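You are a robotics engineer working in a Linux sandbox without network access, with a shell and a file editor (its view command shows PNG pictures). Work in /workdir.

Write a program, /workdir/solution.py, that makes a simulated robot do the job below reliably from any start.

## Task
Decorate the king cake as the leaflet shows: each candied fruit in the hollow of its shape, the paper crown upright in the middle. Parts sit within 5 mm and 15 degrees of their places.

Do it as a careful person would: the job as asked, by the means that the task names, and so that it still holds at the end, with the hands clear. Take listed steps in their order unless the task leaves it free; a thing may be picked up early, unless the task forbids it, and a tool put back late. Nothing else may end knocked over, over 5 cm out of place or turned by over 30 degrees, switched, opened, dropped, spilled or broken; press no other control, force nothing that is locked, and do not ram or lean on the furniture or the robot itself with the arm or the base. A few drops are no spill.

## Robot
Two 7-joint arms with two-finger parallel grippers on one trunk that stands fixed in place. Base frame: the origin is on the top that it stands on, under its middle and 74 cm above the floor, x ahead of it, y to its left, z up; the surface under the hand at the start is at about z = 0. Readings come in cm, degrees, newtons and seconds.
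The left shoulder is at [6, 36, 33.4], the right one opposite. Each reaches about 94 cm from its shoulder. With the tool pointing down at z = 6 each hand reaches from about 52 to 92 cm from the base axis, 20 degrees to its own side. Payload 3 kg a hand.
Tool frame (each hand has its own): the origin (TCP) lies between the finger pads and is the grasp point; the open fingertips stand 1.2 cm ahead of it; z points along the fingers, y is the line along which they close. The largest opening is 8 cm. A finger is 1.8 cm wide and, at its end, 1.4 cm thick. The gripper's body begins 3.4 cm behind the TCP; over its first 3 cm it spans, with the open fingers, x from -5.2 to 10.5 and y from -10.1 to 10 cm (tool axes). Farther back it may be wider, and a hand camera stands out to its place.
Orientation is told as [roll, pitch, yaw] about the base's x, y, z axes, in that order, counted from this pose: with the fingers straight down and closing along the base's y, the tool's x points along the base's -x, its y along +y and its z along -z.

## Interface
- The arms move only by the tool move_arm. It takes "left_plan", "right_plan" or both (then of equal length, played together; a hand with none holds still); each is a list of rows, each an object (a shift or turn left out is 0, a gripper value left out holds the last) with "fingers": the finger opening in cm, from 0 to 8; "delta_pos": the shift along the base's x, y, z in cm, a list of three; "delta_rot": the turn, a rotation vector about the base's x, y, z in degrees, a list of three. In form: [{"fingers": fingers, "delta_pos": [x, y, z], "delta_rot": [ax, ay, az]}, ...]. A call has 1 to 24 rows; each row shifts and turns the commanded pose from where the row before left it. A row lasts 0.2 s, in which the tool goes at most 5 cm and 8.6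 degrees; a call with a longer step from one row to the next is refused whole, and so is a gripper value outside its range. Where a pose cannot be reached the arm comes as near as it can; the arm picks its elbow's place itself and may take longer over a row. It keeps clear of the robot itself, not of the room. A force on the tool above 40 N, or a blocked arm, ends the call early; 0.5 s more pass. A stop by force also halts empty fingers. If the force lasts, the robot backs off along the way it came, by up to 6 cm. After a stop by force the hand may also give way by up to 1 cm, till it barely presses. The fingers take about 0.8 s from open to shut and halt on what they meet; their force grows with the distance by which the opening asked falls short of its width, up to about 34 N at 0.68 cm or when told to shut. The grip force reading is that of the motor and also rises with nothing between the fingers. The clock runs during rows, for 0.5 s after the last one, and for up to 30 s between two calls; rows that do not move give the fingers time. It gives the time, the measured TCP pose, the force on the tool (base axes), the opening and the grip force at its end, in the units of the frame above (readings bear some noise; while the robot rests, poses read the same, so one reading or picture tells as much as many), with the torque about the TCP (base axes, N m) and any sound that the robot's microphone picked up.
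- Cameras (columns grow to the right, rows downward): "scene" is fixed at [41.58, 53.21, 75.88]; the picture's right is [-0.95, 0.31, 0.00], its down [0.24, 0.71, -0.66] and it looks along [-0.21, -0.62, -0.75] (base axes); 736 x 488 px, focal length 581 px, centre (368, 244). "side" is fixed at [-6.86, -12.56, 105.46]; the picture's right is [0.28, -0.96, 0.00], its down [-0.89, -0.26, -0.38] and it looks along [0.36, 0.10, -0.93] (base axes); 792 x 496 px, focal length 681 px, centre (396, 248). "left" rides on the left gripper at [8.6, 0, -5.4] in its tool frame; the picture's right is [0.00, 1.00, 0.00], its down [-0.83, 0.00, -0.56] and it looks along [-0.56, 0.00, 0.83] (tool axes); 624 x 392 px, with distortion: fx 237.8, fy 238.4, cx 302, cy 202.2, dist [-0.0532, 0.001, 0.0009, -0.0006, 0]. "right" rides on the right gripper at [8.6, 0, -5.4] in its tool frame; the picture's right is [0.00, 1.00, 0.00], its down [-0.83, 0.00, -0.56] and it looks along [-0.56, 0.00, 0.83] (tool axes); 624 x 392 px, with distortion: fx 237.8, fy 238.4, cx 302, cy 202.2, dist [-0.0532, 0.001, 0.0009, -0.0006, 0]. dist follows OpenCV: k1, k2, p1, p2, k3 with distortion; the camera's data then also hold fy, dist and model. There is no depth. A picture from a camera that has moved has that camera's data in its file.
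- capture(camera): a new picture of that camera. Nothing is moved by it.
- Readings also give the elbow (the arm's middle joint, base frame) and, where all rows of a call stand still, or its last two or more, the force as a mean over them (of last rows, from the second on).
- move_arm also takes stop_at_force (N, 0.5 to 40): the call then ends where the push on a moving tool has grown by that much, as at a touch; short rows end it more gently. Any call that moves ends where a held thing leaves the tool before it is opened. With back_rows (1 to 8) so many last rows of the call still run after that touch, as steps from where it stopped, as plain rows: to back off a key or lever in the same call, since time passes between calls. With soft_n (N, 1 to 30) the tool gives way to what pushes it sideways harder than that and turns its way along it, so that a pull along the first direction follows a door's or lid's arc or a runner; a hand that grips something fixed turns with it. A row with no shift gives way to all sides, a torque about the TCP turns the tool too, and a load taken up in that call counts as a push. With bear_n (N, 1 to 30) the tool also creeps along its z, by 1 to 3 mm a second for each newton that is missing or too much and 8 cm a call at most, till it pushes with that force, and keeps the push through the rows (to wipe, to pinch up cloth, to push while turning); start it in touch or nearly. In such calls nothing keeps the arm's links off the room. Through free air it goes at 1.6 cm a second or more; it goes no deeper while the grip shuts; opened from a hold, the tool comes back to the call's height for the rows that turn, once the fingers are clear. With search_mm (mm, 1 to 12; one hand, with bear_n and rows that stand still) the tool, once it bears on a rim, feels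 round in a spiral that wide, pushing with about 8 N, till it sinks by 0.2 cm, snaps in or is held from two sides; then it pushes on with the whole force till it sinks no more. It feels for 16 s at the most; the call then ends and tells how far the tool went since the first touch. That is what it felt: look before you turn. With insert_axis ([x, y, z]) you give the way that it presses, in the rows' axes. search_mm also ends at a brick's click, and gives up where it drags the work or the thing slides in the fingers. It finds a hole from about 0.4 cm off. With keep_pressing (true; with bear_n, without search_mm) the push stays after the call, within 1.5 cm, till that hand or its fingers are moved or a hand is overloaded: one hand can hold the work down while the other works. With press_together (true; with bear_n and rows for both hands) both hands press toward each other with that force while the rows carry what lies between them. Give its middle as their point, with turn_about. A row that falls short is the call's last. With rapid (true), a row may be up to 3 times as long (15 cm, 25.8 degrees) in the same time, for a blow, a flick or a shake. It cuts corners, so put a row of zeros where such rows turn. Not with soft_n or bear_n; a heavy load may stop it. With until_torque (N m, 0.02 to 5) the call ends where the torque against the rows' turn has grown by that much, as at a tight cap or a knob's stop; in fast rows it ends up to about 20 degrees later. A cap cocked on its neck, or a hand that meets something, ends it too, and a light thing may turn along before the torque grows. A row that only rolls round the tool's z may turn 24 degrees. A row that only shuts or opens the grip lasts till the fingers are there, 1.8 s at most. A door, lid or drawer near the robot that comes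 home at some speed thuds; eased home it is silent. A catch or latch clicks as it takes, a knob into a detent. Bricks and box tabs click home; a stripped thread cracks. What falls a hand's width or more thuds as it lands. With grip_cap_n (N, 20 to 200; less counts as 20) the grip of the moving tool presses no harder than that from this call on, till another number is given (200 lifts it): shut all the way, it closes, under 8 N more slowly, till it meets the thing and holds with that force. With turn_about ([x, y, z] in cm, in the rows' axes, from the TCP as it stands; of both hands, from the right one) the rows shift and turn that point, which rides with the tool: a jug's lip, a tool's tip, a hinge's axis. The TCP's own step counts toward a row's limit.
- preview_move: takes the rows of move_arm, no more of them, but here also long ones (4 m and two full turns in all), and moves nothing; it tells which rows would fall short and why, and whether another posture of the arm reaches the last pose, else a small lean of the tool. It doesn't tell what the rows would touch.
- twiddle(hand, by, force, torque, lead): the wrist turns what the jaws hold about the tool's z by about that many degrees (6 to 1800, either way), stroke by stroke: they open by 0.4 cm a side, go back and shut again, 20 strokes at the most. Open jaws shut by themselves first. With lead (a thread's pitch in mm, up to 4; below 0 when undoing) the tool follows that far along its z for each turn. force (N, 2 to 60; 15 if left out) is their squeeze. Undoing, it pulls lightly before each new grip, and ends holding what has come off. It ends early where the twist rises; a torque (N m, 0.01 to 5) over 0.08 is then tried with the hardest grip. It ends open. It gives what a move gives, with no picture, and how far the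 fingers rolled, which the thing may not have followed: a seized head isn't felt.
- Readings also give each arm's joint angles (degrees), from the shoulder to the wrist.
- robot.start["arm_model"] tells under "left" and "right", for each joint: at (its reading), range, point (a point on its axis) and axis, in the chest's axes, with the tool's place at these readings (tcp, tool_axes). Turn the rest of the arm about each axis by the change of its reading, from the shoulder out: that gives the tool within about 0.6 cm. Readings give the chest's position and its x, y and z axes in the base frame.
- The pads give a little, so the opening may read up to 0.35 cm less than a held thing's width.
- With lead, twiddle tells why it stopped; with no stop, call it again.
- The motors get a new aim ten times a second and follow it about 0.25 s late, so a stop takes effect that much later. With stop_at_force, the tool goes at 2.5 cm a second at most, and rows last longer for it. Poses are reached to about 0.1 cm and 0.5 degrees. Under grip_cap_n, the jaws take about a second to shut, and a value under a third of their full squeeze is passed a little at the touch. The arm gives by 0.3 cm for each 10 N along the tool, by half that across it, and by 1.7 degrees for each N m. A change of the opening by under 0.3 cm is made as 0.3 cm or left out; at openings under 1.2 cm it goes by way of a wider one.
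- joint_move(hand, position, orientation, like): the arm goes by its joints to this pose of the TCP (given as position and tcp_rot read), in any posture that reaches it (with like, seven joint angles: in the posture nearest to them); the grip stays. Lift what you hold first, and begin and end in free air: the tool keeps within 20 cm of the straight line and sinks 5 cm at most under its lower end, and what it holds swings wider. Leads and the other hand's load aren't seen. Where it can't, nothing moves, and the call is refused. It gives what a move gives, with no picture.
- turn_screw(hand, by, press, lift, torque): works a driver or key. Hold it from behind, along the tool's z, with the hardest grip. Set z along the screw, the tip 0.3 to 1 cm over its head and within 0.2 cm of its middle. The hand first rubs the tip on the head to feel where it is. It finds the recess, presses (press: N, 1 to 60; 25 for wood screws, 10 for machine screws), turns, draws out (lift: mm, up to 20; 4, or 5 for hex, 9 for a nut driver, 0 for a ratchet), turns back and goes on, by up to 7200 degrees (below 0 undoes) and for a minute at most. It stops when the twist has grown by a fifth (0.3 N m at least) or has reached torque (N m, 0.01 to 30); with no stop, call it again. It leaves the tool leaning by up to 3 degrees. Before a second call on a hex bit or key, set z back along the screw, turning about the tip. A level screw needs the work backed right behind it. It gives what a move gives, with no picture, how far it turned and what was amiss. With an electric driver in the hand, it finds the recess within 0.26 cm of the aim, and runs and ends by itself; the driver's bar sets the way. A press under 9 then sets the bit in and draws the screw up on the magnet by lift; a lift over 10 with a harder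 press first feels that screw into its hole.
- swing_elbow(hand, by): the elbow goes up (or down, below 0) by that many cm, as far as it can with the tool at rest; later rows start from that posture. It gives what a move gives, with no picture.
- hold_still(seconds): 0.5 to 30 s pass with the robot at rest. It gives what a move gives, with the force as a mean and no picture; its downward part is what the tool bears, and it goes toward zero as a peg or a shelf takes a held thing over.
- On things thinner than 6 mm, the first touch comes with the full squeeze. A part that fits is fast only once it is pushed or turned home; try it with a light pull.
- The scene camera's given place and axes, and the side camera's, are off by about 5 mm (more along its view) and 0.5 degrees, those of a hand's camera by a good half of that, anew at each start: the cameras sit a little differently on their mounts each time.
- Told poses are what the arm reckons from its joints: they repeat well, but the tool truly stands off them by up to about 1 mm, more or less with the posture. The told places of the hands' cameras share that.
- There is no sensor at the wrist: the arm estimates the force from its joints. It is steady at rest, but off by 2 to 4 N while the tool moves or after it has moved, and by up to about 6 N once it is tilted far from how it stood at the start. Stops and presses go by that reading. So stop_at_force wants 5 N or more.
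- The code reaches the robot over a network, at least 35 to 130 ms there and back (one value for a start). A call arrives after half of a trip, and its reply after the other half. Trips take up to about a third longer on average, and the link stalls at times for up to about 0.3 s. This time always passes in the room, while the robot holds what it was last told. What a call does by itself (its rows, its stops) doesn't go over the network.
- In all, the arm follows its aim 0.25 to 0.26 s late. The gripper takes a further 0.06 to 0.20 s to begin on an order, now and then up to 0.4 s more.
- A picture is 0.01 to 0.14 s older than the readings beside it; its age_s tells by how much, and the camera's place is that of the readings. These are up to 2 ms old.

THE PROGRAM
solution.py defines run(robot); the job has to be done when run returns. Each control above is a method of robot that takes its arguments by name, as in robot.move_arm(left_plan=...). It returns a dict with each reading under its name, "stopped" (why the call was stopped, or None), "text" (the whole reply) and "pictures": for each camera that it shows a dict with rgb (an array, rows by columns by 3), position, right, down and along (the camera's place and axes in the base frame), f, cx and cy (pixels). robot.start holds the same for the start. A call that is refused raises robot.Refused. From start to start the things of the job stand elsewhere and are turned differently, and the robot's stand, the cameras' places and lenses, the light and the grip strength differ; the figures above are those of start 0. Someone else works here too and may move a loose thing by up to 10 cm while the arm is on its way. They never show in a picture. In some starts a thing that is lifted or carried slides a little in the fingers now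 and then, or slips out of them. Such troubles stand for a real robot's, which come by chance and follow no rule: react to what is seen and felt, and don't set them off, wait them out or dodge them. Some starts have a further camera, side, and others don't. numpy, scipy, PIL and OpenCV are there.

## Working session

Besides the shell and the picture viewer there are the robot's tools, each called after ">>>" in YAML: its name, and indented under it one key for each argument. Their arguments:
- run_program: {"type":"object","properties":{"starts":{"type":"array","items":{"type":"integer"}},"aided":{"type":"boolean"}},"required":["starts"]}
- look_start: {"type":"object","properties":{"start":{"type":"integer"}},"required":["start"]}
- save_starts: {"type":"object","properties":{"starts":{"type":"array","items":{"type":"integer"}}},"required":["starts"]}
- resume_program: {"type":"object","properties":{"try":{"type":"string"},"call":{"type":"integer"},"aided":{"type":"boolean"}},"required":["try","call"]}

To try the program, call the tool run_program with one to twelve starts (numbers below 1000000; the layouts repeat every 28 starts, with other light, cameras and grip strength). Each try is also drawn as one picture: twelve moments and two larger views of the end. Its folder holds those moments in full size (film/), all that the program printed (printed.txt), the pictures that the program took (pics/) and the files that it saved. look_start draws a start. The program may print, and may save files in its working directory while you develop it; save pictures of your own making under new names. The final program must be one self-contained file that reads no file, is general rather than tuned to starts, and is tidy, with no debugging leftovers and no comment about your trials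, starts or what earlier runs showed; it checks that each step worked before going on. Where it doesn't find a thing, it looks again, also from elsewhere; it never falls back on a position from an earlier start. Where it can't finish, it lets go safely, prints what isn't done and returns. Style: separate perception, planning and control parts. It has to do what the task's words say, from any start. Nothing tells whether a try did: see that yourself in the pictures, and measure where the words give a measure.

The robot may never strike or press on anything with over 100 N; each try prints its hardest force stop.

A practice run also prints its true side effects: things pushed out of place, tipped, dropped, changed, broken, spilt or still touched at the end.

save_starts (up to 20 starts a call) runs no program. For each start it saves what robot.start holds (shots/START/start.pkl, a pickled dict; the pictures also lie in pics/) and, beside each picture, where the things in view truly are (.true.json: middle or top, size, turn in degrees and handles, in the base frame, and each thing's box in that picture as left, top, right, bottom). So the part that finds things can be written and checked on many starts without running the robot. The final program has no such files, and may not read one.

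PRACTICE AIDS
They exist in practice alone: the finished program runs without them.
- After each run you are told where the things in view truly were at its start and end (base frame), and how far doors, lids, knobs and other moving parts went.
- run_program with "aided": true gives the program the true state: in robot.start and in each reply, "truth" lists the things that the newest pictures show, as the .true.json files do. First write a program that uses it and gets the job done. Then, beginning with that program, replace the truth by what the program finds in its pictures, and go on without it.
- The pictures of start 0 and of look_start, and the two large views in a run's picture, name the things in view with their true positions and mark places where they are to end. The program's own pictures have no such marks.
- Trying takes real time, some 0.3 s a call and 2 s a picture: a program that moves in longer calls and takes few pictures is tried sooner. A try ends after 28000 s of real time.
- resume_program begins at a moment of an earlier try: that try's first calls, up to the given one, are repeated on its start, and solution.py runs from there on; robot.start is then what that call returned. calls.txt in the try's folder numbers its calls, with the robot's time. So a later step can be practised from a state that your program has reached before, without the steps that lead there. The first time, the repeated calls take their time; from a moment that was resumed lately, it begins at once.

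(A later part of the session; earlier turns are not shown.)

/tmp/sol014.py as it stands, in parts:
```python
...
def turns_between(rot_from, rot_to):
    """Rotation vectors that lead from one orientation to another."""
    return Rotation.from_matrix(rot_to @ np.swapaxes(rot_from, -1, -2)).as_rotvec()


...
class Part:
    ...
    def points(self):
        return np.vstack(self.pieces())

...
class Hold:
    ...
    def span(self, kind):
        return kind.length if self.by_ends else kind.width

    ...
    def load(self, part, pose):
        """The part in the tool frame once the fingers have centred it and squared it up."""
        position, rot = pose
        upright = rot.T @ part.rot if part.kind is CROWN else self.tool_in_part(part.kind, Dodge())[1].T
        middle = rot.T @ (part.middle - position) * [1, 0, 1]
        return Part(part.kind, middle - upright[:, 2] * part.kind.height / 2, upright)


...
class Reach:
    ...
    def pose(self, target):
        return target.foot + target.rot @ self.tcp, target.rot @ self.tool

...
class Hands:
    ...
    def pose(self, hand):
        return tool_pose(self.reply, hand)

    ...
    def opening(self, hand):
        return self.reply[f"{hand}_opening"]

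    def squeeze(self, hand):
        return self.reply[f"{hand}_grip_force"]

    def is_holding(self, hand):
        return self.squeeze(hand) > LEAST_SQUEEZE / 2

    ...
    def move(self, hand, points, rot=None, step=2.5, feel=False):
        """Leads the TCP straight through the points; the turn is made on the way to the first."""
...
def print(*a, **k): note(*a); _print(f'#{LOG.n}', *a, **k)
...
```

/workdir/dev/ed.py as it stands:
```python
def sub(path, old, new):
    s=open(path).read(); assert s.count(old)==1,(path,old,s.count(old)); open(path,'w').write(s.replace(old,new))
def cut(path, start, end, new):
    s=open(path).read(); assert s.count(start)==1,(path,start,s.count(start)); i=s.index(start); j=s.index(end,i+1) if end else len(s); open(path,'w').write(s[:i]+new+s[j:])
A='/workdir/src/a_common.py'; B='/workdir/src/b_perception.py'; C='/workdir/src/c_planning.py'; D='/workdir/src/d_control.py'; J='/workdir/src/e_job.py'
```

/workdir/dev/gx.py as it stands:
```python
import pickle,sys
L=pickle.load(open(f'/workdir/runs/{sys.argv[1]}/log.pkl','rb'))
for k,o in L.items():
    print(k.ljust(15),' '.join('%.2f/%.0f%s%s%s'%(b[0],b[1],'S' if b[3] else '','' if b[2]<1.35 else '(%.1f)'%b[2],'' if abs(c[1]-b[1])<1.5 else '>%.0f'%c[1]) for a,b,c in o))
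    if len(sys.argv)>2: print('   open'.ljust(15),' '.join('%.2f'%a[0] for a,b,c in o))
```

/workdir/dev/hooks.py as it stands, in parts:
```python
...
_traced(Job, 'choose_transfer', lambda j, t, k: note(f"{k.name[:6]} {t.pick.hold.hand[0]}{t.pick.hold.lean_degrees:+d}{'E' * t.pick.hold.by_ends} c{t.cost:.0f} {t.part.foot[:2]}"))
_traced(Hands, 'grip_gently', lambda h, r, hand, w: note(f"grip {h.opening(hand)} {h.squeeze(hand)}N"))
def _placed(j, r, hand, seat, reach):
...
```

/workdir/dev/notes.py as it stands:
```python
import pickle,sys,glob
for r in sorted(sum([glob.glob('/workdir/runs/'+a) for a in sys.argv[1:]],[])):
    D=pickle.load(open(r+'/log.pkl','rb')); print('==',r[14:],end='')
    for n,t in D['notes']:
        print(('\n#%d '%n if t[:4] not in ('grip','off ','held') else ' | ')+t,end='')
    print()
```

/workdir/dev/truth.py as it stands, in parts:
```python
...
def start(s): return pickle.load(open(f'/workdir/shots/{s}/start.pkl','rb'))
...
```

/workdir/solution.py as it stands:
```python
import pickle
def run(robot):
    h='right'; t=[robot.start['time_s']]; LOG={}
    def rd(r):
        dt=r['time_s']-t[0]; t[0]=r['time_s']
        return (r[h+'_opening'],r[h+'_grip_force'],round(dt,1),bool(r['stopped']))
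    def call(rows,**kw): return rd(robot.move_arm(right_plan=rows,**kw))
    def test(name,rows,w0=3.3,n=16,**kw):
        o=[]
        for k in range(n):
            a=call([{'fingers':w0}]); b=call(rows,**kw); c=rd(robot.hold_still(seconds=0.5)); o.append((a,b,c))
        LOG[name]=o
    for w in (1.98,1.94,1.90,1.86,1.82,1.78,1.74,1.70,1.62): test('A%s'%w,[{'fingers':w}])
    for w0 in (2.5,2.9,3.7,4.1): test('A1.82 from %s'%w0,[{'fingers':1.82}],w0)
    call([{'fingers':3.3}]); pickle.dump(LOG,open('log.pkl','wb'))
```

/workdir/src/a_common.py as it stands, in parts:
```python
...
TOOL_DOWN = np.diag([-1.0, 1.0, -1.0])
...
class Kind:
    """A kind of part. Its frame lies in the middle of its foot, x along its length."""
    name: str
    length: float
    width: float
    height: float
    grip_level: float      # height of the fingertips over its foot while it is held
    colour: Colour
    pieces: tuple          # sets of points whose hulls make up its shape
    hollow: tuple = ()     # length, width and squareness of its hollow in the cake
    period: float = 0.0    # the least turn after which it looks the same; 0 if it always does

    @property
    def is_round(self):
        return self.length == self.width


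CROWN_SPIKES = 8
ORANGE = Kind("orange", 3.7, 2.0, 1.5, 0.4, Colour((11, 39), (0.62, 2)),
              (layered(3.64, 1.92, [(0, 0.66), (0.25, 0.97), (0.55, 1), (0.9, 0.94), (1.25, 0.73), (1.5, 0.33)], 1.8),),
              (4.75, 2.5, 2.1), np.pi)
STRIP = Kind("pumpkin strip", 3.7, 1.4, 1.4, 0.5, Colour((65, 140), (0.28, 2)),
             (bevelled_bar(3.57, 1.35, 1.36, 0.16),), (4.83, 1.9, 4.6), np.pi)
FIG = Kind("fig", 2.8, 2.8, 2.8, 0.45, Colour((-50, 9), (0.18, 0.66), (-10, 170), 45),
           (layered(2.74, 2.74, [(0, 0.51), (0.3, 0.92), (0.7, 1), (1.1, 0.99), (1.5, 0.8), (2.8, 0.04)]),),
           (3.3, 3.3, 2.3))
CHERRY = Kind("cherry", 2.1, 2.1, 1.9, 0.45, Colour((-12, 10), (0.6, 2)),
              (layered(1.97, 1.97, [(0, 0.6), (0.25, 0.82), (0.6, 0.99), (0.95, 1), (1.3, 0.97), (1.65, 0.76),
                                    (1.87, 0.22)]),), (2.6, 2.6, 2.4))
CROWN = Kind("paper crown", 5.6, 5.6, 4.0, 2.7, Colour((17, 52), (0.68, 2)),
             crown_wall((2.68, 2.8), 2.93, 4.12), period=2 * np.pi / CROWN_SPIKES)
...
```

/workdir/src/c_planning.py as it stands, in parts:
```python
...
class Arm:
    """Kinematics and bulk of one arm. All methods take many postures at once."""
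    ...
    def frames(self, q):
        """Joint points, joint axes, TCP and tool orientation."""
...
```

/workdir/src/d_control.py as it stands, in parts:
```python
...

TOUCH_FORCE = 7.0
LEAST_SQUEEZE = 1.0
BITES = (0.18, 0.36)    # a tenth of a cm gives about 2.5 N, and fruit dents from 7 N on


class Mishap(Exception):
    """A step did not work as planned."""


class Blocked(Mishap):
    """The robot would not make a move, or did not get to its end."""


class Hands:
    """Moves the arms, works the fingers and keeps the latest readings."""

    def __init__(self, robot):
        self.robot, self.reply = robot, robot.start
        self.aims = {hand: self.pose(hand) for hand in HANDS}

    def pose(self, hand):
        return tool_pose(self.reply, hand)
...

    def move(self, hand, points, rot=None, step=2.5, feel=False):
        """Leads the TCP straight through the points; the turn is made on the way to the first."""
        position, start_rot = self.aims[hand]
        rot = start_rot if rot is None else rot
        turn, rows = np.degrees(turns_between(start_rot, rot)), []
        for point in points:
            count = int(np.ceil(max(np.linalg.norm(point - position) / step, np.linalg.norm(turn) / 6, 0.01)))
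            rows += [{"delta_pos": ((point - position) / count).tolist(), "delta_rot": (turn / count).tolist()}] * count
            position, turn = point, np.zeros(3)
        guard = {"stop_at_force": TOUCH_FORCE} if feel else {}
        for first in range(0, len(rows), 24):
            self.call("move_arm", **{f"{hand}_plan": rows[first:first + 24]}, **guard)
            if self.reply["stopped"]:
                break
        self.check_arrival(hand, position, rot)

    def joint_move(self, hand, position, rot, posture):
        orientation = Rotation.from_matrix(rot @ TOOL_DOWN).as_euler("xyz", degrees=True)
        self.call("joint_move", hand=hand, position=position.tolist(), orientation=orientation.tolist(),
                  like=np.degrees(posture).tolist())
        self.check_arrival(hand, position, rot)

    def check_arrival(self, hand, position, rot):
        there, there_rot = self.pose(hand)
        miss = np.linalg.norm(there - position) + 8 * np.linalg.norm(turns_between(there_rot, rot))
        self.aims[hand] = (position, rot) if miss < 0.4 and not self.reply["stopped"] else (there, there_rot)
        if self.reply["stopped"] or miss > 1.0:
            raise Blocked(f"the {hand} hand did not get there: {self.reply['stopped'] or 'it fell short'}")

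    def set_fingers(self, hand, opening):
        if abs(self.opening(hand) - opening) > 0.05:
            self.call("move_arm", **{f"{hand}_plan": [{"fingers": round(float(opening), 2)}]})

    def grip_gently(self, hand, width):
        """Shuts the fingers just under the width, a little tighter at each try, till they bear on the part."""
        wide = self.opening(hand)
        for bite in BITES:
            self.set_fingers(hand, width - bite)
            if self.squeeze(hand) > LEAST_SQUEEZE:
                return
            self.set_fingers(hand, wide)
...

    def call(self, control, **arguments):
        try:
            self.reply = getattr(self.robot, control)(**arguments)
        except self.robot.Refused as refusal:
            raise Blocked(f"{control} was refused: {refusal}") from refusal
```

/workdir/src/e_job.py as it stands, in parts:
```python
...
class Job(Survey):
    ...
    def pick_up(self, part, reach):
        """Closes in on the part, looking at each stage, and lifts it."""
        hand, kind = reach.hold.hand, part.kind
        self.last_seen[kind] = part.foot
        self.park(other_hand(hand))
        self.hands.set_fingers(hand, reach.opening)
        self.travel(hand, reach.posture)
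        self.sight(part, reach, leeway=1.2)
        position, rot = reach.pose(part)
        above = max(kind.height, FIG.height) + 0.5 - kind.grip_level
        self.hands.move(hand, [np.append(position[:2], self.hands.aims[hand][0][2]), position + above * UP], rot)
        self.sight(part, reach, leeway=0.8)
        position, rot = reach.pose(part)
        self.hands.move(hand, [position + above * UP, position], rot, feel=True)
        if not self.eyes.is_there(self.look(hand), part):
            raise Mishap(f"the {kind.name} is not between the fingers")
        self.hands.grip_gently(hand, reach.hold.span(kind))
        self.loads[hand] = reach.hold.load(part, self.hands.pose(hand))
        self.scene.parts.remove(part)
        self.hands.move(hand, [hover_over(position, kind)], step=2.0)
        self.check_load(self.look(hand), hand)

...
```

```bash
cd /workdir && cut -c1-170 runs/011_start0/printed.txt; grep -n "twiddle\|grip_cap" runs/004_start0/solution.py; python3 dev/notes.py 014_start37 014_start31 | cut -c1-200
```

```text
A1.85 1.94/3.9(1.1) 1.94/2.9(1.0) 1.94/3.1(1.0) 1.94/2.8(1.1) 1.94/3.3(1.2) 1.94/3.5(1.0) 1.94/4.0(1.0) 1.94/3.2(1.0) 1.94/3.2(1.0) 1.94/3.9(1.0)
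A1.8 1.94/5.3(1.0) 1.90/5.2(1.6) 1.94/4.3(1.2) 1.90/7.4(1.0) 1.94/4.4(1.0) 1.90/7.2(1.0) 1.94/4.5(1.0) 1.90/7.1(1.0) 1.94/4.6(1.2) 1.86/12.5(1.0)
A1.7 1.86/7.6(1.0) 1.90/6.9(1.2) 1.90/6.7(1.1) 1.90/6.9(1.0) 1.90/6.3(1.6) 1.90/6.3(1.1) 1.90/6.6(1.2) 1.90/6.8(1.0) 1.90/6.9(1.0) 1.90/6.9(1.0)
A1.6 1.82/12.8(1.4) 1.82/12.3(1.0) 1.82/12.0(1.2) 1.82/11.9(1.0) 1.82/11.5(1.2) 1.82/11.7(1.0) 1.82/12.6(1.4) 1.82/12.4(1.0) 1.82/11.5(1.2) 1.82/12.4(1.1)
B1.93 1.98/2.4(1.2) 1.98/3.0(1.4) 1.71/29.7(1.6) 1.98/1.3(1.2) 1.86/6.1(1.4) 1.86/6.4(1.4) 1.86/5.7(1.2) 1.86/6.4(1.4) 1.86/6.2(1.5) 1.86/6.0(1.4)
B61.93 1.86/5.6(2.2) 1.86/6.2(2.4) 1.86/6.1(2.0) 1.86/6.5(2.2) 1.86/6.1(2.0) 1.86/6.7(2.2) 1.86/5.8(1.8) 1.86/5.4(2.2) 1.86/6.0(2.2) 1.86/6.4(2.3)
C1.93 1.86/5.9(1.4) 1.86/6.3(1.2) 1.86/5.7(1.3) 1.94/2.7(1.2) 1.86/6.4(1.4) 1.86/5.7(1.2) 1.86/6.2(1.2) 1.86/6.5(1.4) 1.86/6.5(1.6) 1.86/5.8(1.2)
G1.93 2.09/0.0(3.4) 2.09/0.0(3.5) 2.09/0.1(3.5) 2.09/0.0(3.4) 2.09/0.0(3.4) 2.09/0.0(3.5) 2.09/0.1(3.4) 2.09/0.1(3.8) 2.09/0.1(3.5) 2.09/0.1(3.4)
E1.93 1.86/6.3(1.0) 1.86/6.0(1.2) 1.86/6.0(1.2) 1.86/5.8(1.3) 1.86/6.6(1.2) 1.86/6.1(1.2) 1.94/2.1(1.0) 1.86/6.1(1.0) 1.86/6.1(1.2) 1.86/5.9(1.0)
B1.83 1.67/31.7(1.3)S 1.67/26.1(1.3)S 1.86/3.5(1.2) 1.86/3.8(1.2) 1.86/4.0(1.2) 1.86/3.8(1.2) 1.86/3.5(1.3) 1.86/3.9(1.2) 1.86/2.8(1.2) 1.86/3.5(1.3)
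B61.83 1.86/3.4(2.0) 1.86/3.8(2.0) 1.86/3.4(2.0) 1.86/3.0(2.1) 1.86/3.4(2.0) 1.86/3.6(2.0) 1.86/3.6(2.1) 1.67/25.3(1.2)S 1.86/3.2(2.0) 1.86/3.3(2.0)
C1.83 1.86/3.5(1.2) 1.86/3.8(1.4) 1.86/3.5(1.2) 1.86/3.3(1.2) 1.86/3.1(1.4) 1.86/4.5(1.2) 1.86/3.5(1.2) 1.86/3.8(1.6) 1.86/3.4(1.3) 1.86/3.3(1.2)
G1.83 1.98/0.0(3.4) 1.98/0.0(3.4) 1.98/0.0(3.5) 1.98/0.1(3.4) 1.98/0.0(3.4) 1.98/0.1(3.5) 1.98/0.1(3.5) 1.98/0.1(3.4) 1.98/0.0(3.4) 1.98/0.0(3.5)
E1.83 1.86/3.4(1.3) 1.86/3.4(1.0) 1.86/3.2(1.0) 1.86/3.3(1.0) 1.86/3.4(1.0) 1.86/3.3(1.0) 1.86/3.5(1.2) 1.86/3.6(1.1) 1.86/3.3(1.0) 1.86/3.5(1.4)
D1.93 2.09/0.0(1.3) 1.94/1.8(1.8) 1.90/2.5(1.8) 1.90/2.8(1.8) 1.94/0.7(1.1) 2.13/0.0(1.2) 1.90/2.2(1.7) 2.17/0.0(1.0) 2.09/0.1(1.2) 2.09/0.2(1.2)
D1.83 1.86/3.2(1.8) 1.67/26.3(1.5)S 1.90/3.1(1.8) 1.86/3.7(1.2) 2.09/0.1(1.2) 1.86/3.5(1.8) 1.86/3.3(1.5) 2.09/0.0(1.2) 1.90/3.0(1.2) 1.90/3.3(1.9)
D1.6 1.82/9.1(1.4) 1.82/9.7(1.4) 1.79/8.7(1.4) 1.79/10.5(1.4) 1.82/9.5(1.5) 1.79/10.9(1.6) 1.82/9.5(1.4) 1.79/10.2(1.4) 1.79/10.5(1.6) 1.82/9.6(1.4)
16:        elif mode==1: x.grip(h,0,1,grip_cap_n=20); x.grip(h,0,3)
17:        elif mode==2: x.grip(h,0,1,grip_cap_n=200); x.grip(h,0,3)
== 014_start31
#31 cake [33.74  2.  ] 0.0 dishes 2 leaflet 1 edges [ 39.26 -60.    51.  ] parts 11 ['left', 'right']
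#31 orange r+10 c4 [ 33.88 -26.22] | grip 1.93 4.6N | off [-0.09  0.1   0.  ] 4
#49 orange l-20 c4 [32.7  27.87]
#56 Trying again: the orange is not where it was.
#59 orange l+42 c16 [19.83 30.19]
#61 Trying again: joint_move was refused: it found no way there; nothing moved.
#61 orange l+20E c11 [30.5  30.07] | grip 3.6 1.9N | off [0.03 0.06 0.  ] 0
#79 Trying again: no hand can bring a orange to its place.
#80 Trying again: no hand can bring a orange to its place.
#80 Trying again: no hand can bring a orange to its place.
#80 Trying again: no hand can bring a orange to its place.
#80 Trying again: no hand can bring a orange to its place.
#80 Trying again: no hand can bring a orange to its place.
#80 pumpki l+10 c2 [ 27.53 -19.76] | grip 1.43 6.1N
#96 Trying again: the cake is not where it was. | off [0.07 0.07 0.  ] 0
#106 pumpki l+0 c5 [27.53 26.09] | grip 1.43 6.0N
#119 Trying again: joint_move was refused: it found no way there; nothing moved.
#121 Trying again: joint_move was refused: it found no way there; nothing moved.
#123 Trying again: joint_move was refused: it found no way there; nothing moved.
#125 Trying again: joint_move was refused: it found no way there; nothing moved.
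#127 Trying again: joint_move was refused: it found no way there; nothing moved.
#127 Trying again: the pumpkin strip could not be set down.
#132 pumpki l+0 c5 [27.54 26.11] | grip 1.43 5.8N
#145 Trying again: joint_move was refused: it found no way there; nothing moved.
#147 Trying again: joint_move was refused: it found no way there; nothing moved.
#149 Trying again: joint_move was refused: it found no way there; nothing moved.
#151 Trying again: joint_move was refused: it found no way there; nothing moved.
#153 Trying again: joint_move was refused: it found no way there; nothing moved.
#153 Trying again: the pumpkin strip could not be set down.
#158 pumpki l+30 c6 [27.51 25.98] | grip 1.43 6.4N | off [-0.03  0.07  0.  ] 0
#177 pumpki r+0 c1 [ 39.69 -25.98] | grip 1.43 6.6N | off [0.   0.03 0.  ] 0
#197 fig r+0 c1 [ 39.27 -19.43] | grip 2.75 2.7N | off [ 0.3  -0.24  0.  ] 0
#215 fig l+42 c7 [21.63 23.99] | grip 2.75 2.4N | off [0.01 0.04 0.  ] 0
#234 fig l+0 c1 [ 33.53 -19.5 ] | grip 2.75 2.3N | off [ 0.12 -0.24  0.  ] 0
#253 cherry l+10 c2 [ 28.04 -26.52] | grip 2.02 2.9N | off [-0.04  0.04  0.  ] 0
#269 cherry l+30 c5 [30.35 34.21] | grip 2.05 2.9N | off [-0.03  0.03  0.  ] 0
#287 cherry l+30 c7 [25.14 31.97] | grip 1.98 2.0N | off [-0.04  0.    0.  ] 0
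#309 Trying again: no hand can bring a orange to its place.
#309 Trying again: no hand can bring a orange to its place.
#309 Trying again: no hand can bring a orange to its place.
#309 Trying again: no hand can bring a orange to its place.
#309 Trying again: no hand can bring a orange to its place.
#309 Trying again: no hand can bring a orange to its place.
#309 Trying again: no hand can bring a orange to its place.
#309 Trying again: no hand can bring a orange to its place.
#309 Trying again: no hand can bring a orange to its place.
#309 Trying again: no hand can bring a orange to its place.
#309 paper  r+30 c14 [  9.14 -14.65] | grip 5.1 13.2N | held [0.12 0.   0.17]
#330 examined paper crown False 0.0 0.0 | off [-22.5  -17.63  -1.65] 39
#353 orange l+42E c20 [19.84 30.22] | grip 3.4 2.1N | held [-0.11 -0.   -0.16] | off [-0.01  0.07  0.  ] 9
#400 examined orange True 0.17 0.21
#401 Not done: 1 x orange.
#401 Not done: 1 x paper crown.
#401 pics 152 cpu 160 sim 622.2
== 014_start37
#38 cake [ 33.65 -38.05] 0.1 dishes 2 leaflet 1 edges [ 38.35 -59.95  54.05] parts 14 ['left', 'right']
#38 orange r-10 c3 [ 32.09 -69.96] | grip 1.89 6.9N | off [0.05 0.05 0.  ] 6
#55 orange r+30 c7 [28.32 -7.82] | grip 1.89 3.4N | off [0.03 0.04 0.  ] 0
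#73 orange l+0 c2 [ 38.61 -15.98] | grip 1.89 6.8N | off [0.04 0.   0.  ] 2
#93 pumpki r+0 c1 [ 37.7  -68.23] | grip 1.41 12.4N | held [ 0.15 -0.    0.2 ] | off [0.19 0.03 0.  ] 0
#112 pumpki r+30 c7 [ 24.49 -64.99] | grip 1.43 11.9N | off [-0.06  0.    0.  ] 0
#130 pumpki r+30 c7 [ 33.24 -14.98] | grip 1.43 11.7N | off [0.03 0.1  0.  ] 0
#148 fig r+30 c7 [ 35.88 -62.05] | grip 2.65 5.6N
#161 Trying again: the right hand did not get there: stopped (right hand): the held thing left the tool; the commanded pose is now the measured one. | off [-0.07  0.    0.  ] 0
#169 fig r+42 c7 [ 30.27 -63.47] | grip 2.29 18.4N | held None
#179 Trying again: the fig has slipped out of the fingers.
#182 fig r+42 c7 [ 30.03 -63.56]
#193 Trying again: the fingers met nothing.
#194 fig r+42 c7 [ 30.31 -63.42] | grip 2.37 5.1N | held [-0.14 -0.   -0.2 ] | off [-0.26  0.05  0.  ] 0
#213 fig l+0 c1 [ 27.11 -14.24] | grip 2.67 5.0N | off [ 0.04 -0.36  0.  ] 0
#234 cherry l+10 c2 [39.51 -9.26] | grip 1.95 11.3N | held None
#244 Trying again: the cherry has slipped out of the fingers.
#249 cherry r+30 c6 [ 26.64 -71.64] | grip 1.83 3.0N | off [ 0.   -0.07  0.  ] 0
#268 cherry r+0 c1 [33.88 -8.75] | grip 1.57 20.6N | held None
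#278 Trying again: the cherry has slipped out of the fingers.
#283 cherry l+10 c2 [ 39.83 -10.42] | grip 1.87 4.7N | off [-0.04  0.03  0.  ] 0
#301 cherry r+0 c1 [33.91 -8.74] | grip 1.68 5.1N | off [-0.06 -0.03  0.  ] 0
#325 paper  r+20 c10 [ 14.92 -84.77] | grip 5.33 3.7N | off [ 0.   -0.09  0.  ] 0
#348 examined paper crown True 0.21 0.0
#350 The cake is decorated.
#350 pics 127 cpu 49 sim 453.9
```

```bash
cd /workdir && cat > dev/gexp.py <<'E'
import pickle, random
def run(robot):
    h='right'; t=[robot.start['time_s']]; LOG={}; R=random.Random(1)
    def rd(r):
        dt=r['time_s']-t[0]; t[0]=r['time_s']
        return (r[h+'_opening'],r[h+'_grip_force'],round(dt,1),bool(r['stopped']))
    def call(rows,**kw): return rd(robot.move_arm(right_plan=rows,**kw))
    def test(w,n=24):
        o=[]
        for k in range(n):
            a=call([{'fingers':round(W+R.uniform(.7,1.4),2)}]); b=call([{'fingers':w}]); c=rd(robot.hold_still(seconds=0.5)); o.append((a,b,c))
        LOG['A%.2f'%w]=o
    W=round(robot.start[h+'_opening']-1.3,1)
    for bite in (.28,.31,.34,.37,.40): test(round(W-bite,2))
    call([{'fingers':W+1.3}]); pickle.dump(LOG,open('log.pkl','wb'))
E
cp dev/gexp.py solution.py
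```

```text
(no output)
```

>>> resume_program:
  try: "014_start37"
  call: 275

```text
start 37: the program ran to its end; ended at 782 s after 361 calls; force stops 0; side effects: rei fig1 broken; rei fig2 broken; rei fig3 broken; rei cherry2 is still touched; picture: runs/016_start37/film.png
truly, at the start (base frame, cm): candied orange middle [28.4, -7.9, 1.2], turned 9.0 degrees; candied cherry middle [26.7, -71.6, 1.4], turned 3.0 degrees; candied pumpkin strip middle [33.3, -15.1, 1.1], turned 1.0 degrees; candied fig middle [35.8, -62.1, 1.8], turned -7.0 degrees; candied orange middle [32.2, -70.0, 1.2], turned 38.0 degrees; candied cherry middle [39.5, -9.3, 1.4], turned 12.0 degrees; candied pumpkin strip middle [24.5, -65.2, 1.1], turned 41.0 degrees; candied fig middle [27.1, -14.2, 1.8], turned -23.0 degrees; candied orange middle [38.7, -16.0, 1.2], turned -23.0 degrees; candied cherry middle [34.0, -8.8, 1.4], turned -9.0 degrees; candied pumpkin strip middle [37.8, -68.3, 1.1], turned -5.0 degrees; candied fig middle [30.3, -63.5, 1.8], turned 34.0 degrees; paper crown middle [14.9, -84.7, 2.0], turned 12.0 degrees; king cake middle [33.7, -38.0, 2.8], turned -90.0 degrees; fruit dish middle [31.0, -66.8, 0.6], turned -73.0 degrees; leaflet middle [60.4, -33.7, 13.3], turned -93.0 degrees
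truly, at the end (base frame, cm): candied orange middle [27.2, -41.0, 5.6], turned -9.0 degrees; candied cherry middle [26.3, -42.7, 6.7], turned 19.0 degrees; candied pumpkin strip middle [30.6, -48.6, 5.6], turned 54.0 degrees; candied fig middle [35.8, -62.0, 1.8], turned -6.0 degrees; candied orange middle [38.7, -49.4, 5.6], turned 113.0 degrees; candied cherry middle [49.3, 28.5, 35.1], turned 37.0 degrees; candied pumpkin strip middle [32.0, -34.6, 5.6], turned 114.0 degrees; candied fig middle [27.1, -14.7, 1.8], turned -45.0 degrees; candied orange middle [40.0, -35.6, 5.6], turned -124.0 degrees; candied cherry middle [33.8, -9.0, 1.4], turned 0.0 degrees; candied pumpkin strip middle [43.6, -42.8, 5.6], turned -6.0 degrees; candied fig middle [30.4, -63.3, 1.8], turned 34.0 degrees; paper crown middle [14.9, -84.7, 2.0], turned 12.0 degrees; fruit dish middle [33.5, -11.9, 0.6], turned -98.0 degrees; cinnamon shaker middle [34.7, 15.5, 4.1], turned -90.0 degrees; brown cap middle [25.2, 16.0, 0.8], turned 90.0 degrees
```

```bash
cd /workdir && python3 dev/gx.py 016_start37 1; cat runs/016_start37/printed.txt | head
```

```text
A1.82           1.97/7(1.6) 1.97/7(1.5) 1.95/8(1.6) 1.95/9(1.7) 1.95/7(1.8) 1.95/9(1.7) 1.91/12>8 1.97/7(1.6) 1.95/8 1.95/6(1.6) 1.91/12>7 1.93/8(1.6) 1.95/7(1.5) 1.95/7(1.7) 1.95/7(1.6) 1.95/7(1.5) 1.95/7(1.7) 1.93/8(1.8) 1.95/7(1.7) 1.93/9 1.95/6(1.7) 1.95/6(1.7) 1.95/7(1.6) 1.95/6(1.6)
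   open         2.92 3.38 3.38 2.94 3.15 3.07 3.25 3.36 2.88 2.86 3.36 3.04 3.34 2.75 3.15 3.25 2.96 3.46 3.42 2.86 2.83 3.15 3.46 3.07
A1.79           1.95/7(1.6) 1.95/7(1.6) 1.93/7(1.8) 1.93/8 1.93/8(1.6) 1.93/7(1.7) 1.93/8 1.91/9(1.7) 1.93/8(1.7) 1.93/7(1.7) 1.93/8 1.91/8(1.7) 1.95/6(1.7) 1.93/8(1.4) 1.93/6(1.5) 1.93/8 1.93/8(1.6) 1.89/12>8 1.95/7(1.7) 1.93/8 1.91/8 1.93/7(1.5) 1.91/8 1.93/7(1.6)
   open         2.96 3.15 2.86 2.94 3.15 3.13 2.94 2.94 2.92 3.15 3.04 2.83 3.42 3.15 3.23 2.94 3.53 3.44 2.94 3.04 3.34 3.32 3.44 3.13
A1.76           1.91/9(1.6) 1.93/8 1.93/7(1.5) 1.93/7(1.6) 1.89/9(1.6) 1.89/9(1.7) 1.89/9(1.6) 1.91/8(1.6) 1.91/8 1.89/9(1.7) 1.89/9(1.7) 1.89/9(1.7) 1.91/8(1.7) 1.91/9(1.9) 1.91/10 1.91/9(1.5) 1.91/10 1.89/9(1.9) 1.89/9(1.6) 1.89/11>9 1.89/10 1.89/9 1.89/9 1.89/9(1.7)
   open         3.34 3.32 3.02 3.21 3.42 3.40 3.11 3.19 2.81 3.00 3.40 3.11 2.92 3.21 3.32 3.32 3.11 3.11 3.19 3.30 3.19 3.11 3.19 2.79
A1.73           1.89/9(1.5) 1.89/10 1.89/9(1.7) 1.87/9(1.7) 1.89/11 1.89/10 1.89/9(1.6) 1.89/10 1.87/11 1.87/9(1.6) 1.89/9(1.9) 1.89/10 1.87/9(1.7) 1.87/8(1.7) 1.87/9(1.7) 1.87/9(1.6) 1.87/9(1.5) 1.87/9(1.7) 1.87/9(1.7) 1.87/9(1.9) 1.87/11>9 1.87/10 1.87/8(1.7) 1.87/9(1.6)
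   open         2.90 3.28 3.49 3.19 3.09 2.88 3.17 3.49 3.38 3.17 3.38 2.98 3.17 3.46 3.17 3.09 2.96 3.17 3.46 2.88 3.36 3.36 3.46 3.36
A1.70           1.87/10(1.7) 1.85/10 1.87/10(1.5) 1.85/9(1.7) 1.85/11 1.85/9(1.5) 1.87/9(1.5) 1.85/10 1.85/11 1.85/9(1.5) 1.85/11 1.85/11 1.85/10 1.85/9(1.5) 1.85/10(1.7) 1.85/11 1.85/9(1.6) 1.87/11 1.85/9(1.6) 1.87/10 1.85/9(1.7) 1.85/10 1.85/11>10 1.85/9(1.7)
   open         3.36 3.15 3.15 3.07 2.86 3.44 3.15 2.96 3.15 3.15 3.07 3.04 3.15 3.25 3.25 3.15 2.86 2.94 2.94 3.25 3.44 3.36 3.34 3.36
```

>>> resume_program:
  try: "014_start37"
  call: 155

```text
start 37: the program ran to its end; ended at 641 s after 361 calls; force stops 0; side effects: none; picture: runs/017_start37/film.png
truly, at the start (base frame, cm): candied orange middle [28.4, -7.9, 1.2], turned 9.0 degrees; candied cherry middle [26.7, -71.6, 1.4], turned 3.0 degrees; candied pumpkin strip middle [33.3, -15.1, 1.1], turned 1.0 degrees; candied fig middle [35.8, -62.1, 1.8], turned -7.0 degrees; candied orange middle [32.2, -70.0, 1.2], turned 38.0 degrees; candied cherry middle [39.5, -9.3, 1.4], turned 12.0 degrees; candied pumpkin strip middle [24.5, -65.2, 1.1], turned 41.0 degrees; candied fig middle [27.1, -14.2, 1.8], turned -23.0 degrees; candied orange middle [38.7, -16.0, 1.2], turned -23.0 degrees; candied cherry middle [34.0, -8.8, 1.4], turned -9.0 degrees; candied pumpkin strip middle [37.8, -68.3, 1.1], turned -5.0 degrees; candied fig middle [30.3, -63.5, 1.8], turned 34.0 degrees; paper crown middle [14.9, -84.7, 2.0], turned 12.0 degrees; king cake middle [33.7, -38.0, 2.8], turned -90.0 degrees; fruit dish middle [31.0, -66.8, 0.6], turned -73.0 degrees; leaflet middle [60.4, -33.7, 13.3], turned -93.0 degrees
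truly, at the end (base frame, cm): candied orange middle [25.4, -38.1, 5.6], turned -2.0 degrees; candied cherry middle [26.7, -71.6, 1.4], turned 3.0 degrees; candied pumpkin strip middle [29.6, -45.2, 5.6], turned 60.0 degrees; candied fig middle [35.8, -62.1, 1.8], turned -6.0 degrees; candied orange middle [37.8, -45.1, 5.6], turned 119.0 degrees; candied cherry middle [39.5, -9.3, 1.4], turned 12.0 degrees; candied pumpkin strip middle [29.6, -30.9, 5.6], turned 121.0 degrees; candied fig middle [27.1, -14.2, 1.8], turned -23.0 degrees; candied orange middle [37.7, -31.0, 5.6], turned -118.0 degrees; candied cherry middle [34.0, -8.8, 1.4], turned -9.0 degrees; candied pumpkin strip middle [42.0, -38.0, 5.6], turned 0.0 degrees; candied fig middle [30.3, -63.5, 1.8], turned 34.0 degrees; paper crown middle [14.9, -84.7, 2.0], turned 12.0 degrees; fruit dish middle [31.1, -66.8, 0.6], turned -73.0 degrees; king cake middle [33.7, -38.0, 2.8], turned -90.0 degrees; leaflet middle [57.1, 39.0, 13.3], turned -90.0 degrees
```

```bash
cd /workdir && python3 dev/gx.py 017_start37
```

```text
A2.52           2.60/11>7 2.62/7(1.7) 2.62/7(1.6) 2.62/7 2.62/6(1.7) 2.58/11>7 2.62/7(1.7) 2.62/6(1.7) 2.60/8 2.65/6(1.7) 2.62/7(1.7) 2.60/11>7 2.62/7(1.7) 2.62/7(1.6) 2.60/8 2.62/7(1.6) 2.62/7(1.7) 2.60/8 2.62/7(1.7) 2.62/7 2.62/7 2.60/7 2.62/7(1.7) 2.62/7(1.7)
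A2.49           2.62/8(1.7) 2.62/6(1.6) 2.62/7(1.6) 2.62/6(1.7) 2.62/6(1.7) 2.62/6(1.7) 2.62/7(1.9) 2.62/7(1.7) 2.62/7(1.7) 2.62/7(1.7) 2.62/7(1.6) 2.62/7(1.8) 2.62/7(1.6) 2.62/7(1.5) 2.62/6(1.6) 2.62/7(1.6) 2.60/9(1.4) 2.62/7(1.7) 2.62/7(1.6) 2.62/7(1.7) 2.60/8 2.62/7(1.7) 2.62/7(1.6) 2.60/8(1.5)
A2.46           2.58/9(1.5) 2.58/9(1.6) 2.62/7(1.7) 2.62/7(1.4) 2.58/9(1.6) 2.62/7(1.5) 2.58/10>8 2.62/8(1.6) 2.62/7(1.5) 2.58/9(1.6) 2.58/9(2.1) 2.58/9>7 2.62/7(1.5)>9 2.58/9(1.7) 2.62/6(1.7) 2.62/9(1.7) 2.62/7(1.7) 2.58/10>7 2.58/9(1.6) 2.58/9(1.6) 2.62/7(1.7) 2.62/8(1.6) 2.62/8(1.6) 2.62/7(1.5)
A2.43           2.56/11>9 2.58/11 2.58/10(1.5) 2.58/10 2.58/9(1.7) 2.58/9(1.4) 2.58/10 2.58/10(1.7) 2.60/8(1.6) 2.58/10(1.7) 2.58/7(1.6) 2.58/7(1.5) 2.58/7(1.5) 2.58/8 2.54/11>8 2.58/8 2.58/8 2.58/7(1.6) 2.58/7(1.5) 2.56/9(1.5) 2.56/9(1.7) 2.56/8(1.7) 2.58/8(1.5) 2.56/10>7
A2.40           2.56/9(1.7) 2.56/9(1.9) 2.56/9(1.5) 2.56/9(1.5) 2.54/10 2.56/10 2.56/10(1.7) 2.56/10(1.6) 2.54/10 2.56/9(1.7) 2.54/10(1.6) 2.56/10(1.5) 2.56/9(1.7) 2.54/10(1.6) 2.54/10(1.5) 2.56/9(1.7) 2.54/10(1.5) 2.54/11(1.4) 2.56/11 2.54/10 2.54/10 2.56/7(1.6) 2.54/9(1.7) 2.54/9(1.7)
```

```bash
cd /workdir && python3 - <<'E'
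import pickle
for r in ('014_start28','014_start37'):
    D=pickle.load(open(f'/workdir/runs/{r}/log.pkl','rb'))
    print(r,[e['n'] for e in D['log'] if 'grip_gently' in e['stack']][-1])
E
sed -i 's/for bite in (.28,.31,.34,.37,.40)/for bite in (.30,.38,.46,.54)/; s/n=24/n=16/' dev/gexp.py; cp dev/gexp.py solution.py
```

```text
014_start28 289
014_start37 333
```

>>> resume_program:
  try: "014_start28"
  call: 288

```text
start 28: the program ran to its end; ended at 552 s after 193 calls; force stops 0; side effects: none; picture: runs/018_start28/film.png
truly, at the start (base frame, cm): candied orange middle [25.5, 19.3, 1.2], turned 29.0 degrees; candied cherry middle [29.9, -40.5, 1.4], turned -3.0 degrees; candied pumpkin strip middle [32.6, 14.2, 1.1], turned 21.0 degrees; candied fig middle [39.9, -32.0, 1.8], turned -13.0 degrees; candied orange middle [35.5, -39.4, 1.2], turned 33.0 degrees; candied cherry middle [36.5, 21.7, 1.4], turned 31.0 degrees; candied pumpkin strip middle [28.4, -33.9, 1.1], turned 35.0 degrees; candied fig middle [26.4, 13.0, 1.8], turned -3.0 degrees; candied orange middle [37.9, 15.2, 1.2], turned -4.0 degrees; candied cherry middle [31.1, 20.3, 1.4], turned 11.0 degrees; candied pumpkin strip middle [41.2, -38.3, 1.1], turned -11.0 degrees; candied fig middle [34.3, -32.8, 1.8], turned 28.0 degrees; paper crown middle [19.9, -57.4, 2.0], turned 5.0 degrees; leaflet middle [61.4, -4.2, 13.3], turned -94.0 degrees; fruit dish middle [34.7, -36.2, 0.6], turned -78.0 degrees; king cake middle [33.7, -8.0, 2.8], turned -90.0 degrees
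truly, at the end (base frame, cm): candied orange middle [25.5, -8.1, 5.6], turned -1.0 degrees; candied cherry middle [26.7, -12.1, 5.8], turned 71.0 degrees; candied pumpkin strip middle [29.6, -1.0, 5.6], turned -60.0 degrees; candied fig middle [26.5, -4.0, 6.2], turned 48.0 degrees; candied orange middle [37.7, -1.0, 5.6], turned 62.0 degrees; candied cherry middle [33.7, 0.0, 5.8], turned 9.0 degrees; candied pumpkin strip middle [29.6, -15.2, 5.6], turned 60.0 degrees; candied fig middle [40.7, -3.8, 6.2], turned -41.0 degrees; candied orange middle [37.8, -15.1, 5.6], turned -59.0 degrees; candied cherry middle [40.8, -12.2, 5.8], turned -42.0 degrees; candied pumpkin strip middle [42.0, -8.1, 5.6], turned 0.0 degrees; candied fig middle [33.7, -16.3, 6.2], turned 74.0 degrees; paper crown middle [19.7, -57.5, 2.0], turned 12.0 degrees; fruit dish middle [34.7, -36.2, 0.6], turned -78.0 degrees; leaflet middle [57.1, 69.0, 13.3], turned -90.0 degrees; cinnamon shaker middle [34.7, 45.5, 4.1], turned -90.0 degrees
```

```bash
cd /workdir && python3 dev/gx.py 018_start28
```

```text
A5.30           5.39/3 5.37/3 5.34/4 5.31/5 5.37/3 5.34/3 5.34/4 5.28/5S 5.37/3 5.34/3 5.28/5S 5.34/4 5.34/4 5.25/6S 5.34/3 5.31/0S>8
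A5.22           5.28/3 5.25/3 5.22/0S>2 5.13/5 5.25/1 5.13/5 5.25/1 5.13/5 5.25/1 5.13/5 5.25/1 5.10/4 5.25/1 5.13/6 5.25/2 5.10/4
A5.14           5.16/2 5.16/0S(1.7)>23 5.02/4 5.16/2 5.02/4 5.16/1 5.02/4 5.16/2 5.02/5 5.16/2 5.02/5 5.16/1(1.4) 5.02/4 5.16/2 5.02/4 5.16/1
A5.06           5.10/3 5.08/3 4.99/5S 4.61/22S(1.4)>2 4.96/5 5.10/2 4.96/5 5.10/2 4.96/4 5.10/1 4.96/5 5.10/1 4.96/5 5.10/1 4.96/5 5.10/1
```

```bash
cd /workdir && cat > dev/e1.py <<'E'
from ed import *
cut(D,'TOUCH_FORCE = 7.0','class Hands:','''TOUCH_FORCE = 7.0
LEAST_SQUEEZE = 1.0
FIRM_SHORTFALL = 0.07   # fingers that halt nearer than this to the opening asked may lose hold and snap shut
DEEPER_BITES = (0.0, 0.15, 0.3)


class Mishap(Exception):
    """A step did not work as planned."""


class Blocked(Mishap):
    """The robot would not make a move, or did not get to its end."""


class Slipped(Mishap):
    """The fingers have lost their part."""


''')
cut(D,'    def move(self, hand, points','    def call(self','''    def move(self, hand, points, rot=None, step=2.5, feel=False):
        """Leads the TCP straight through the points; the turn is made on the way to the first."""
        rot = self.aims[hand][1] if rot is None else rot
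        guard = {"stop_at_force": TOUCH_FORCE} if feel else {}

        def drive():
            rows = plan_rows(self.aims[hand], points, rot, step)
            for first in range(0, len(rows), ROWS_PER_CALL):
                self.call("move_arm", **{f"{hand}_plan": rows[first:first + ROWS_PER_CALL]}, **guard)
                if self.reply["stopped"]:
                    break

        self.arrive(hand, points[-1], rot, drive)

    def joint_move(self, hand, position, rot, posture):
        orientation = Rotation.from_matrix(rot @ TOOL_DOWN).as_euler("xyz", degrees=True)
        self.arrive(hand, position, rot, lambda: self.call(
            "joint_move", hand=hand, position=position.tolist(), orientation=orientation.tolist(),
            like=np.degrees(posture).tolist()))

    def arrive(self, hand, position, rot, drive):
        """Drives to a pose and checks it. Where a loss is told but the fingers still hold, it drives on."""
        for _ in range(4):
            drive()
            there, there_rot = self.pose(hand)
            miss = np.linalg.norm(there - position) + 8 * np.linalg.norm(turns_between(there_rot, rot))
            stopped = self.reply["stopped"]
            self.aims[hand] = (position, rot) if miss < 0.4 and not stopped else (there, there_rot)
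            if "left the tool" not in (stopped or ""):
                break
            if not self.is_holding(hand):
                raise Slipped(f"the {hand} hand has lost its part")
        if stopped or miss > 1.0:
            raise Blocked(f"the {hand} hand did not get there: {stopped or 'it fell short'}")

    def set_fingers(self, hand, opening):
        """Orders an opening, and once more if a stop has halted the empty fingers."""
        for _ in range(2):
            if abs(self.opening(hand) - opening) > 0.05:
                self.call("move_arm", **{f"{hand}_plan": [{"fingers": round(float(opening), 2)}]})
            if not self.reply["stopped"] or self.is_holding(hand):
                return

    def grip_gently(self, hand, kind, span):
        """Shuts the fingers just under the span, a little tighter at each try, till they hold the part."""
        wide = self.opening(hand)
        for deeper in DEEPER_BITES:
            asked = span - kind.bite - deeper
            self.set_fingers(hand, asked)
            is_firm = kind is CROWN or deeper == DEEPER_BITES[-1] or self.opening(hand) - asked > FIRM_SHORTFALL
            if is_firm and self.squeeze(hand) > LEAST_SQUEEZE:
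                return
            self.set_fingers(hand, wide)
        raise Mishap("the fingers met nothing")

''')
sub(D,'TOUCH_FORCE = 7.0','ROWS_PER_CALL = 24\nTOUCH_FORCE = 7.0')
sub(D,'class Hands:','''def plan_rows(pose, points, rot, step):
    """Rows that lead from a pose straight through the points, turning on the way to the first."""
    position, turn, rows = pose[0], np.degrees(turns_between(pose[1], rot)), []
    for point in points:
        count = int(np.ceil(max(np.linalg.norm(point - position) / step, np.linalg.norm(turn) / 6, 0.01)))
        rows += [{"delta_pos": ((point - position) / count).tolist(), "delta_rot": (turn / count).tolist()}] * count
        position, turn = point, np.zeros(3)
    return rows


class Hands:''')
sub(A,'''    colour: Colour
    pieces''','''    bite: float            # how far under its width the fingers shut: enough to hold it, too little to spoil it
    colour: Colour
    pieces''')
sub(A,'3.7, 2.0, 1.5, 0.4, ','3.7, 2.0, 1.5, 0.4, 0.29, ')
sub(A,'3.7, 1.4, 1.4, 0.5, ','3.7, 1.4, 1.4, 0.5, 0.18, ')
sub(A,'2.8, 2.8, 2.8, 0.45, ','2.8, 2.8, 2.8, 0.45, 0.32, ')
sub(A,'2.1, 2.1, 1.9, 0.45, ','2.1, 2.1, 1.9, 0.45, 0.3, ')
sub(A,'5.6, 5.6, 4.0, 2.7, ','5.6, 5.6, 4.0, 2.7, 0.28, ')
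sub(J,'self.hands.grip_gently(hand, reach.hold.span(kind))','self.hands.grip_gently(hand, kind, reach.hold.span(kind))')
sub('/workdir/dev/hooks.py','lambda h, r, hand, w:','lambda h, r, hand, k, w:')
E
cd dev && python3 e1.py && cat lib.py data.py && cd .. && python3 dev/refusals.py 014_start31 | cut -c1-250
```

```text
import types,glob,sys
def load(files=None):
    S=types.ModuleType('S'); sys.modules['S']=S
    for f in sorted(glob.glob('/workdir/src/*.py')):
        exec(compile(open(f).read(),f,'exec'),S.__dict__)
    return S
import pickle,glob,cv2,json,numpy as np
def run(name):
    D=pickle.load(open(f'/workdir/runs/{name}/log.pkl','rb')); L=D['log']; st=dict(D['start'])
    fs=sorted(glob.glob(f'/workdir/runs/{name}/pics/*.png'),key=lambda f:int(f.split('/')[-1].split('_')[0]))
    def pic(f):
        d=json.load(open(f[:-4]+'.json')); d={k:(np.array(v) if isinstance(v,list) else v) for k,v in d.items()}; d['rgb']=cv2.imread(f)[:,:,::-1].copy(); return d
    st['pictures']={f.split('_')[-1][:-4]:pic(f) for f in fs if '/000_' in f}
    fs=[f for f in fs if '/000_' not in f]; caps=[e for e in L if e['name']=='capture']
    for e,f in zip(caps,fs):
        assert f.endswith(e['kw']['camera']+'.png'),(f,e['n'])
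        e['file']=f; e['camera']=e['kw']['camera']; e['pic']=dict(e['cam'],rgb=cv2.imread(f)[:,:,::-1].copy())
        e['where']='/'.join(x for x in e['stack'] if x not in('run','call','f','do_step','picture','look'))
    return st,caps[:len(fs)]
014_start31 61 REF l [ 18. -12.   2. 155.  -4.  61.  -7.] -> [ 68. -62. -96. 171. -50.  77.  61.] tcp [36. 26. 18.] [20. 30. 11.] gap 46.2 [0, 1, 0] pole 20.6 base 50.9 fold 1.0
014_start31 117 REF l [  96.   18.  -84.  159. -136.  -26.    2.] -> [ 60.  12.   0. 143.   0.  25. -60.] tcp [28. 26. 11.] [30. -5. 11.] gap 19.8 [19, 17, 0] pole 12.1 base 23.2 fold 1.9
014_start31 120 REF l [ 107.   18.  -95.  158. -141.  -30.    7.] -> [ 43.  15.   0. 139.   0.  27.  43.] tcp [28. 26. 13.] [42.  2. 11.] gap 31.8 [19, 14, 12] pole 20.1 base 36.9 fold 1.5
014_start31 122 REF l [ 107.   18.  -95.  158. -141.  -30.    7.] -> [  43.   15.    0.  139.    0.   27. -137.] tcp [28. 26. 13.] [42.  2. 11.] gap 31.8 [19, 14, 12] pole 20.1 base 37.4 fold 1.5
014_start31 124 REF l [ 107.   18.  -95.  158. -141.  -30.    7.] -> [ 44.  10.   4. 148. -40.  16. -41.] tcp [28. 26. 13.] [35.  1. 11.] gap 25.8 [19, 17, 0] pole 17.4 base 29.5 fold 1.5
014_start31 126 REF l [ 107.   18.  -95.  158. -141.  -30.    7.] -> [ 93.  14. -31. 142.  17.  26. -72.] tcp [28. 26. 13.] [30. -5. 11.] gap 19.8 [19, 17, 0] pole 12.1 base 23.2 fold 1.5
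014_start31 143 REF l [  96.   18.  -84.  158. -137.  -26.    3.] -> [ 76.  17. -30. 138.  18.  28.  30.] tcp [28. 26. 11.] [42.  2. 11.] gap 31.8 [19, 14, 12] pole 18.7 base 36.9 fold 1.9
014_start31 146 REF l [ 107.   18.  -94.  158. -141.  -30.    8.] -> [ 32.  12.   3. 145. -42.  17.  38.] tcp [28. 26. 13.] [44.  7. 10.] gap 35.1 [19, 14, 0] pole 20.2 base 38.2 fold 1.6
014_start31 148 REF l [ 107.   18.  -94.  158. -141.  -30.    8.] -> [  76.   17.  -30.  138.   18.   28. -150.] tcp [28. 26. 13.] [42.  2. 11.] gap 31.8 [19, 14, 12] pole 18.7 base 37.4 fold 1.6
014_start31 150 REF l [ 107.   18.  -94.  158. -141.  -30.    8.] -> [ 32.  12.   3. 145. -42.  17. -97.] tcp [28. 26. 13.] [44.  7. 10.] gap 35.1 [19, 14, 0] pole 20.2 base 40.4 fold 1.6
014_start31 152 REF l [ 107.   18.  -94.  158. -141.  -30.    8.] -> [ 93.  14. -31. 142.  17.  26. 108.] tcp [28. 26. 13.] [30. -5. 11.] gap 21.7 [19, 14, 0] pole 12.1 base 20.1 fold 1.6
014_start31 341 miss 0.0 dq 18 r [ 65.  -3.   2. 146.  17.  57.  26.] -> [ 22.   2.   0. 140.  -4.  62.  -6.] tcp [17.  0. 18.] [ 43. -22.  18.] gap 17.6 [0, 12, 1] pole 10.0 base 19.7 fold 10.8
014_start31 386 miss 0.0 dq 21 r [ 68.  -3.  -0. 146.  17.  57.  26.] -> [ 22.   2.   0. 140.  -4.  62.  -6.] tcp [17.  0. 18.] [ 43. -22.  18.] gap 17.7 [0, 12, 1] pole 10.1 base 19.8 fold 10.9
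105
accepted: smallest gaps
[11.6, 13.6, 14.0, 14.1, 14.5, 14.5, 14.6, 14.7, 14.8, 15.4]
[2.7, 3.0, 6.7, 6.9, 7.1, 10.0, 10.0, 10.0, 10.1, 10.6]
[6.5, 7.5, 9.4, 9.4, 14.6, 14.7, 19.7, 19.7, 19.7, 19.8]
[1.3, 1.3, 1.3, 1.3, 1.5, 1.5, 1.6, 1.6, 1.6, 1.7]
```

```bash
cd /workdir && cat > dev/jexp.py <<'E'
def run(robot):
    import pickle
    st=pickle.load(open('/workdir/runs/014_start31/log.pkl','rb'))['start'] if False else robot.start
    print([k for k in st if k!='pictures'])
    arm=Arm(st,'left'); q0=np.radians(st['left_joint angles']); q1=np.radians([60,12,0,143,0,25,-60])
    np.set_printoptions(precision=1,suppress=True,linewidth=200)
    def jm(q):
        _,_,p,R=arm.frames(q); o=Rotation.from_matrix(R[0]@TOOL_DOWN).as_euler('xyz',degrees=True)
        try:
            r=robot.joint_move(hand='left',position=p[0].tolist(),orientation=o.tolist(),like=np.degrees(q).tolist()); print('ok',p[0],o,np.degrees(q),r['left_joint angles'],r['stopped']); return True
        except robot.Refused as e: print('REF',p[0],o,np.degrees(q),e); return False
    if jm(q1): return
    for s in np.linspace(0,1,5)[1:]: jm(q0+s*(q1-q0))
E
cat src/a_common.py src/b_perception.py src/c_planning.py dev/jexp.py > solution.py; python3 - <<'E'
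import pickle,glob,numpy as np
np.set_printoptions(precision=0,suppress=True,linewidth=200)
Q=[]
for r in sorted(glob.glob('/workdir/runs/01[34]*')):
    D=pickle.load(open(r+'/log.pkl','rb'))
    for e in D['log']:
        if e['name']=='joint_move' and 'refused' not in e: Q.append(e['kw']['like'])
Q=np.array(Q); print(len(Q)); print(np.percentile(Q,[0,1,5,50,95,99,100],axis=0)); print(Q[(abs(Q[:,2])>55)|(abs(Q[:,4])>70)])
print(D['start']['arm_model']['left']['range'])
E
```

```text
1199
[[-151.  -50.  -86.   51. -132.  -27. -200.]
 [ -90.  -37.  -38.   82.  -28.    7. -187.]
 [ -80.  -35.  -33.  108.  -23.   10. -160.]
 [ -10.   -1.   -0.  140.    0.   60.    5.]
 [  69.   27.   11.  170.   30.   74.   90.]
 [  71.   48.   33.  172.   37.   80.   98.]
 [ 107.   60.  113.  172.  114.  102.  107.]]
[[ 107.   44.  -58.  151.   22.  -11. -127.]
 [-151.   22.  113.  167.  114.  -27.  -96.]
 [ -69.    7.   74.  163.   74.   -6.  -73.]
 [  72.  -23.  -60.  172.  -57.   47.  -16.]
 [  97.   20.  -86.  160. -132.  -27.   -5.]
 [  97.   20.  -86.  160. -132.  -27.   -4.]
 [ -17.   33.   65.  150.   -2.    8.  104.]]
[[-164.0, 164.0], [-99.0, 99.0], [-164.0, 164.0], [6.0, 174.0], [-164.0, 164.0], [-33.0, 179.0], [-209.0, 119.0]]
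```

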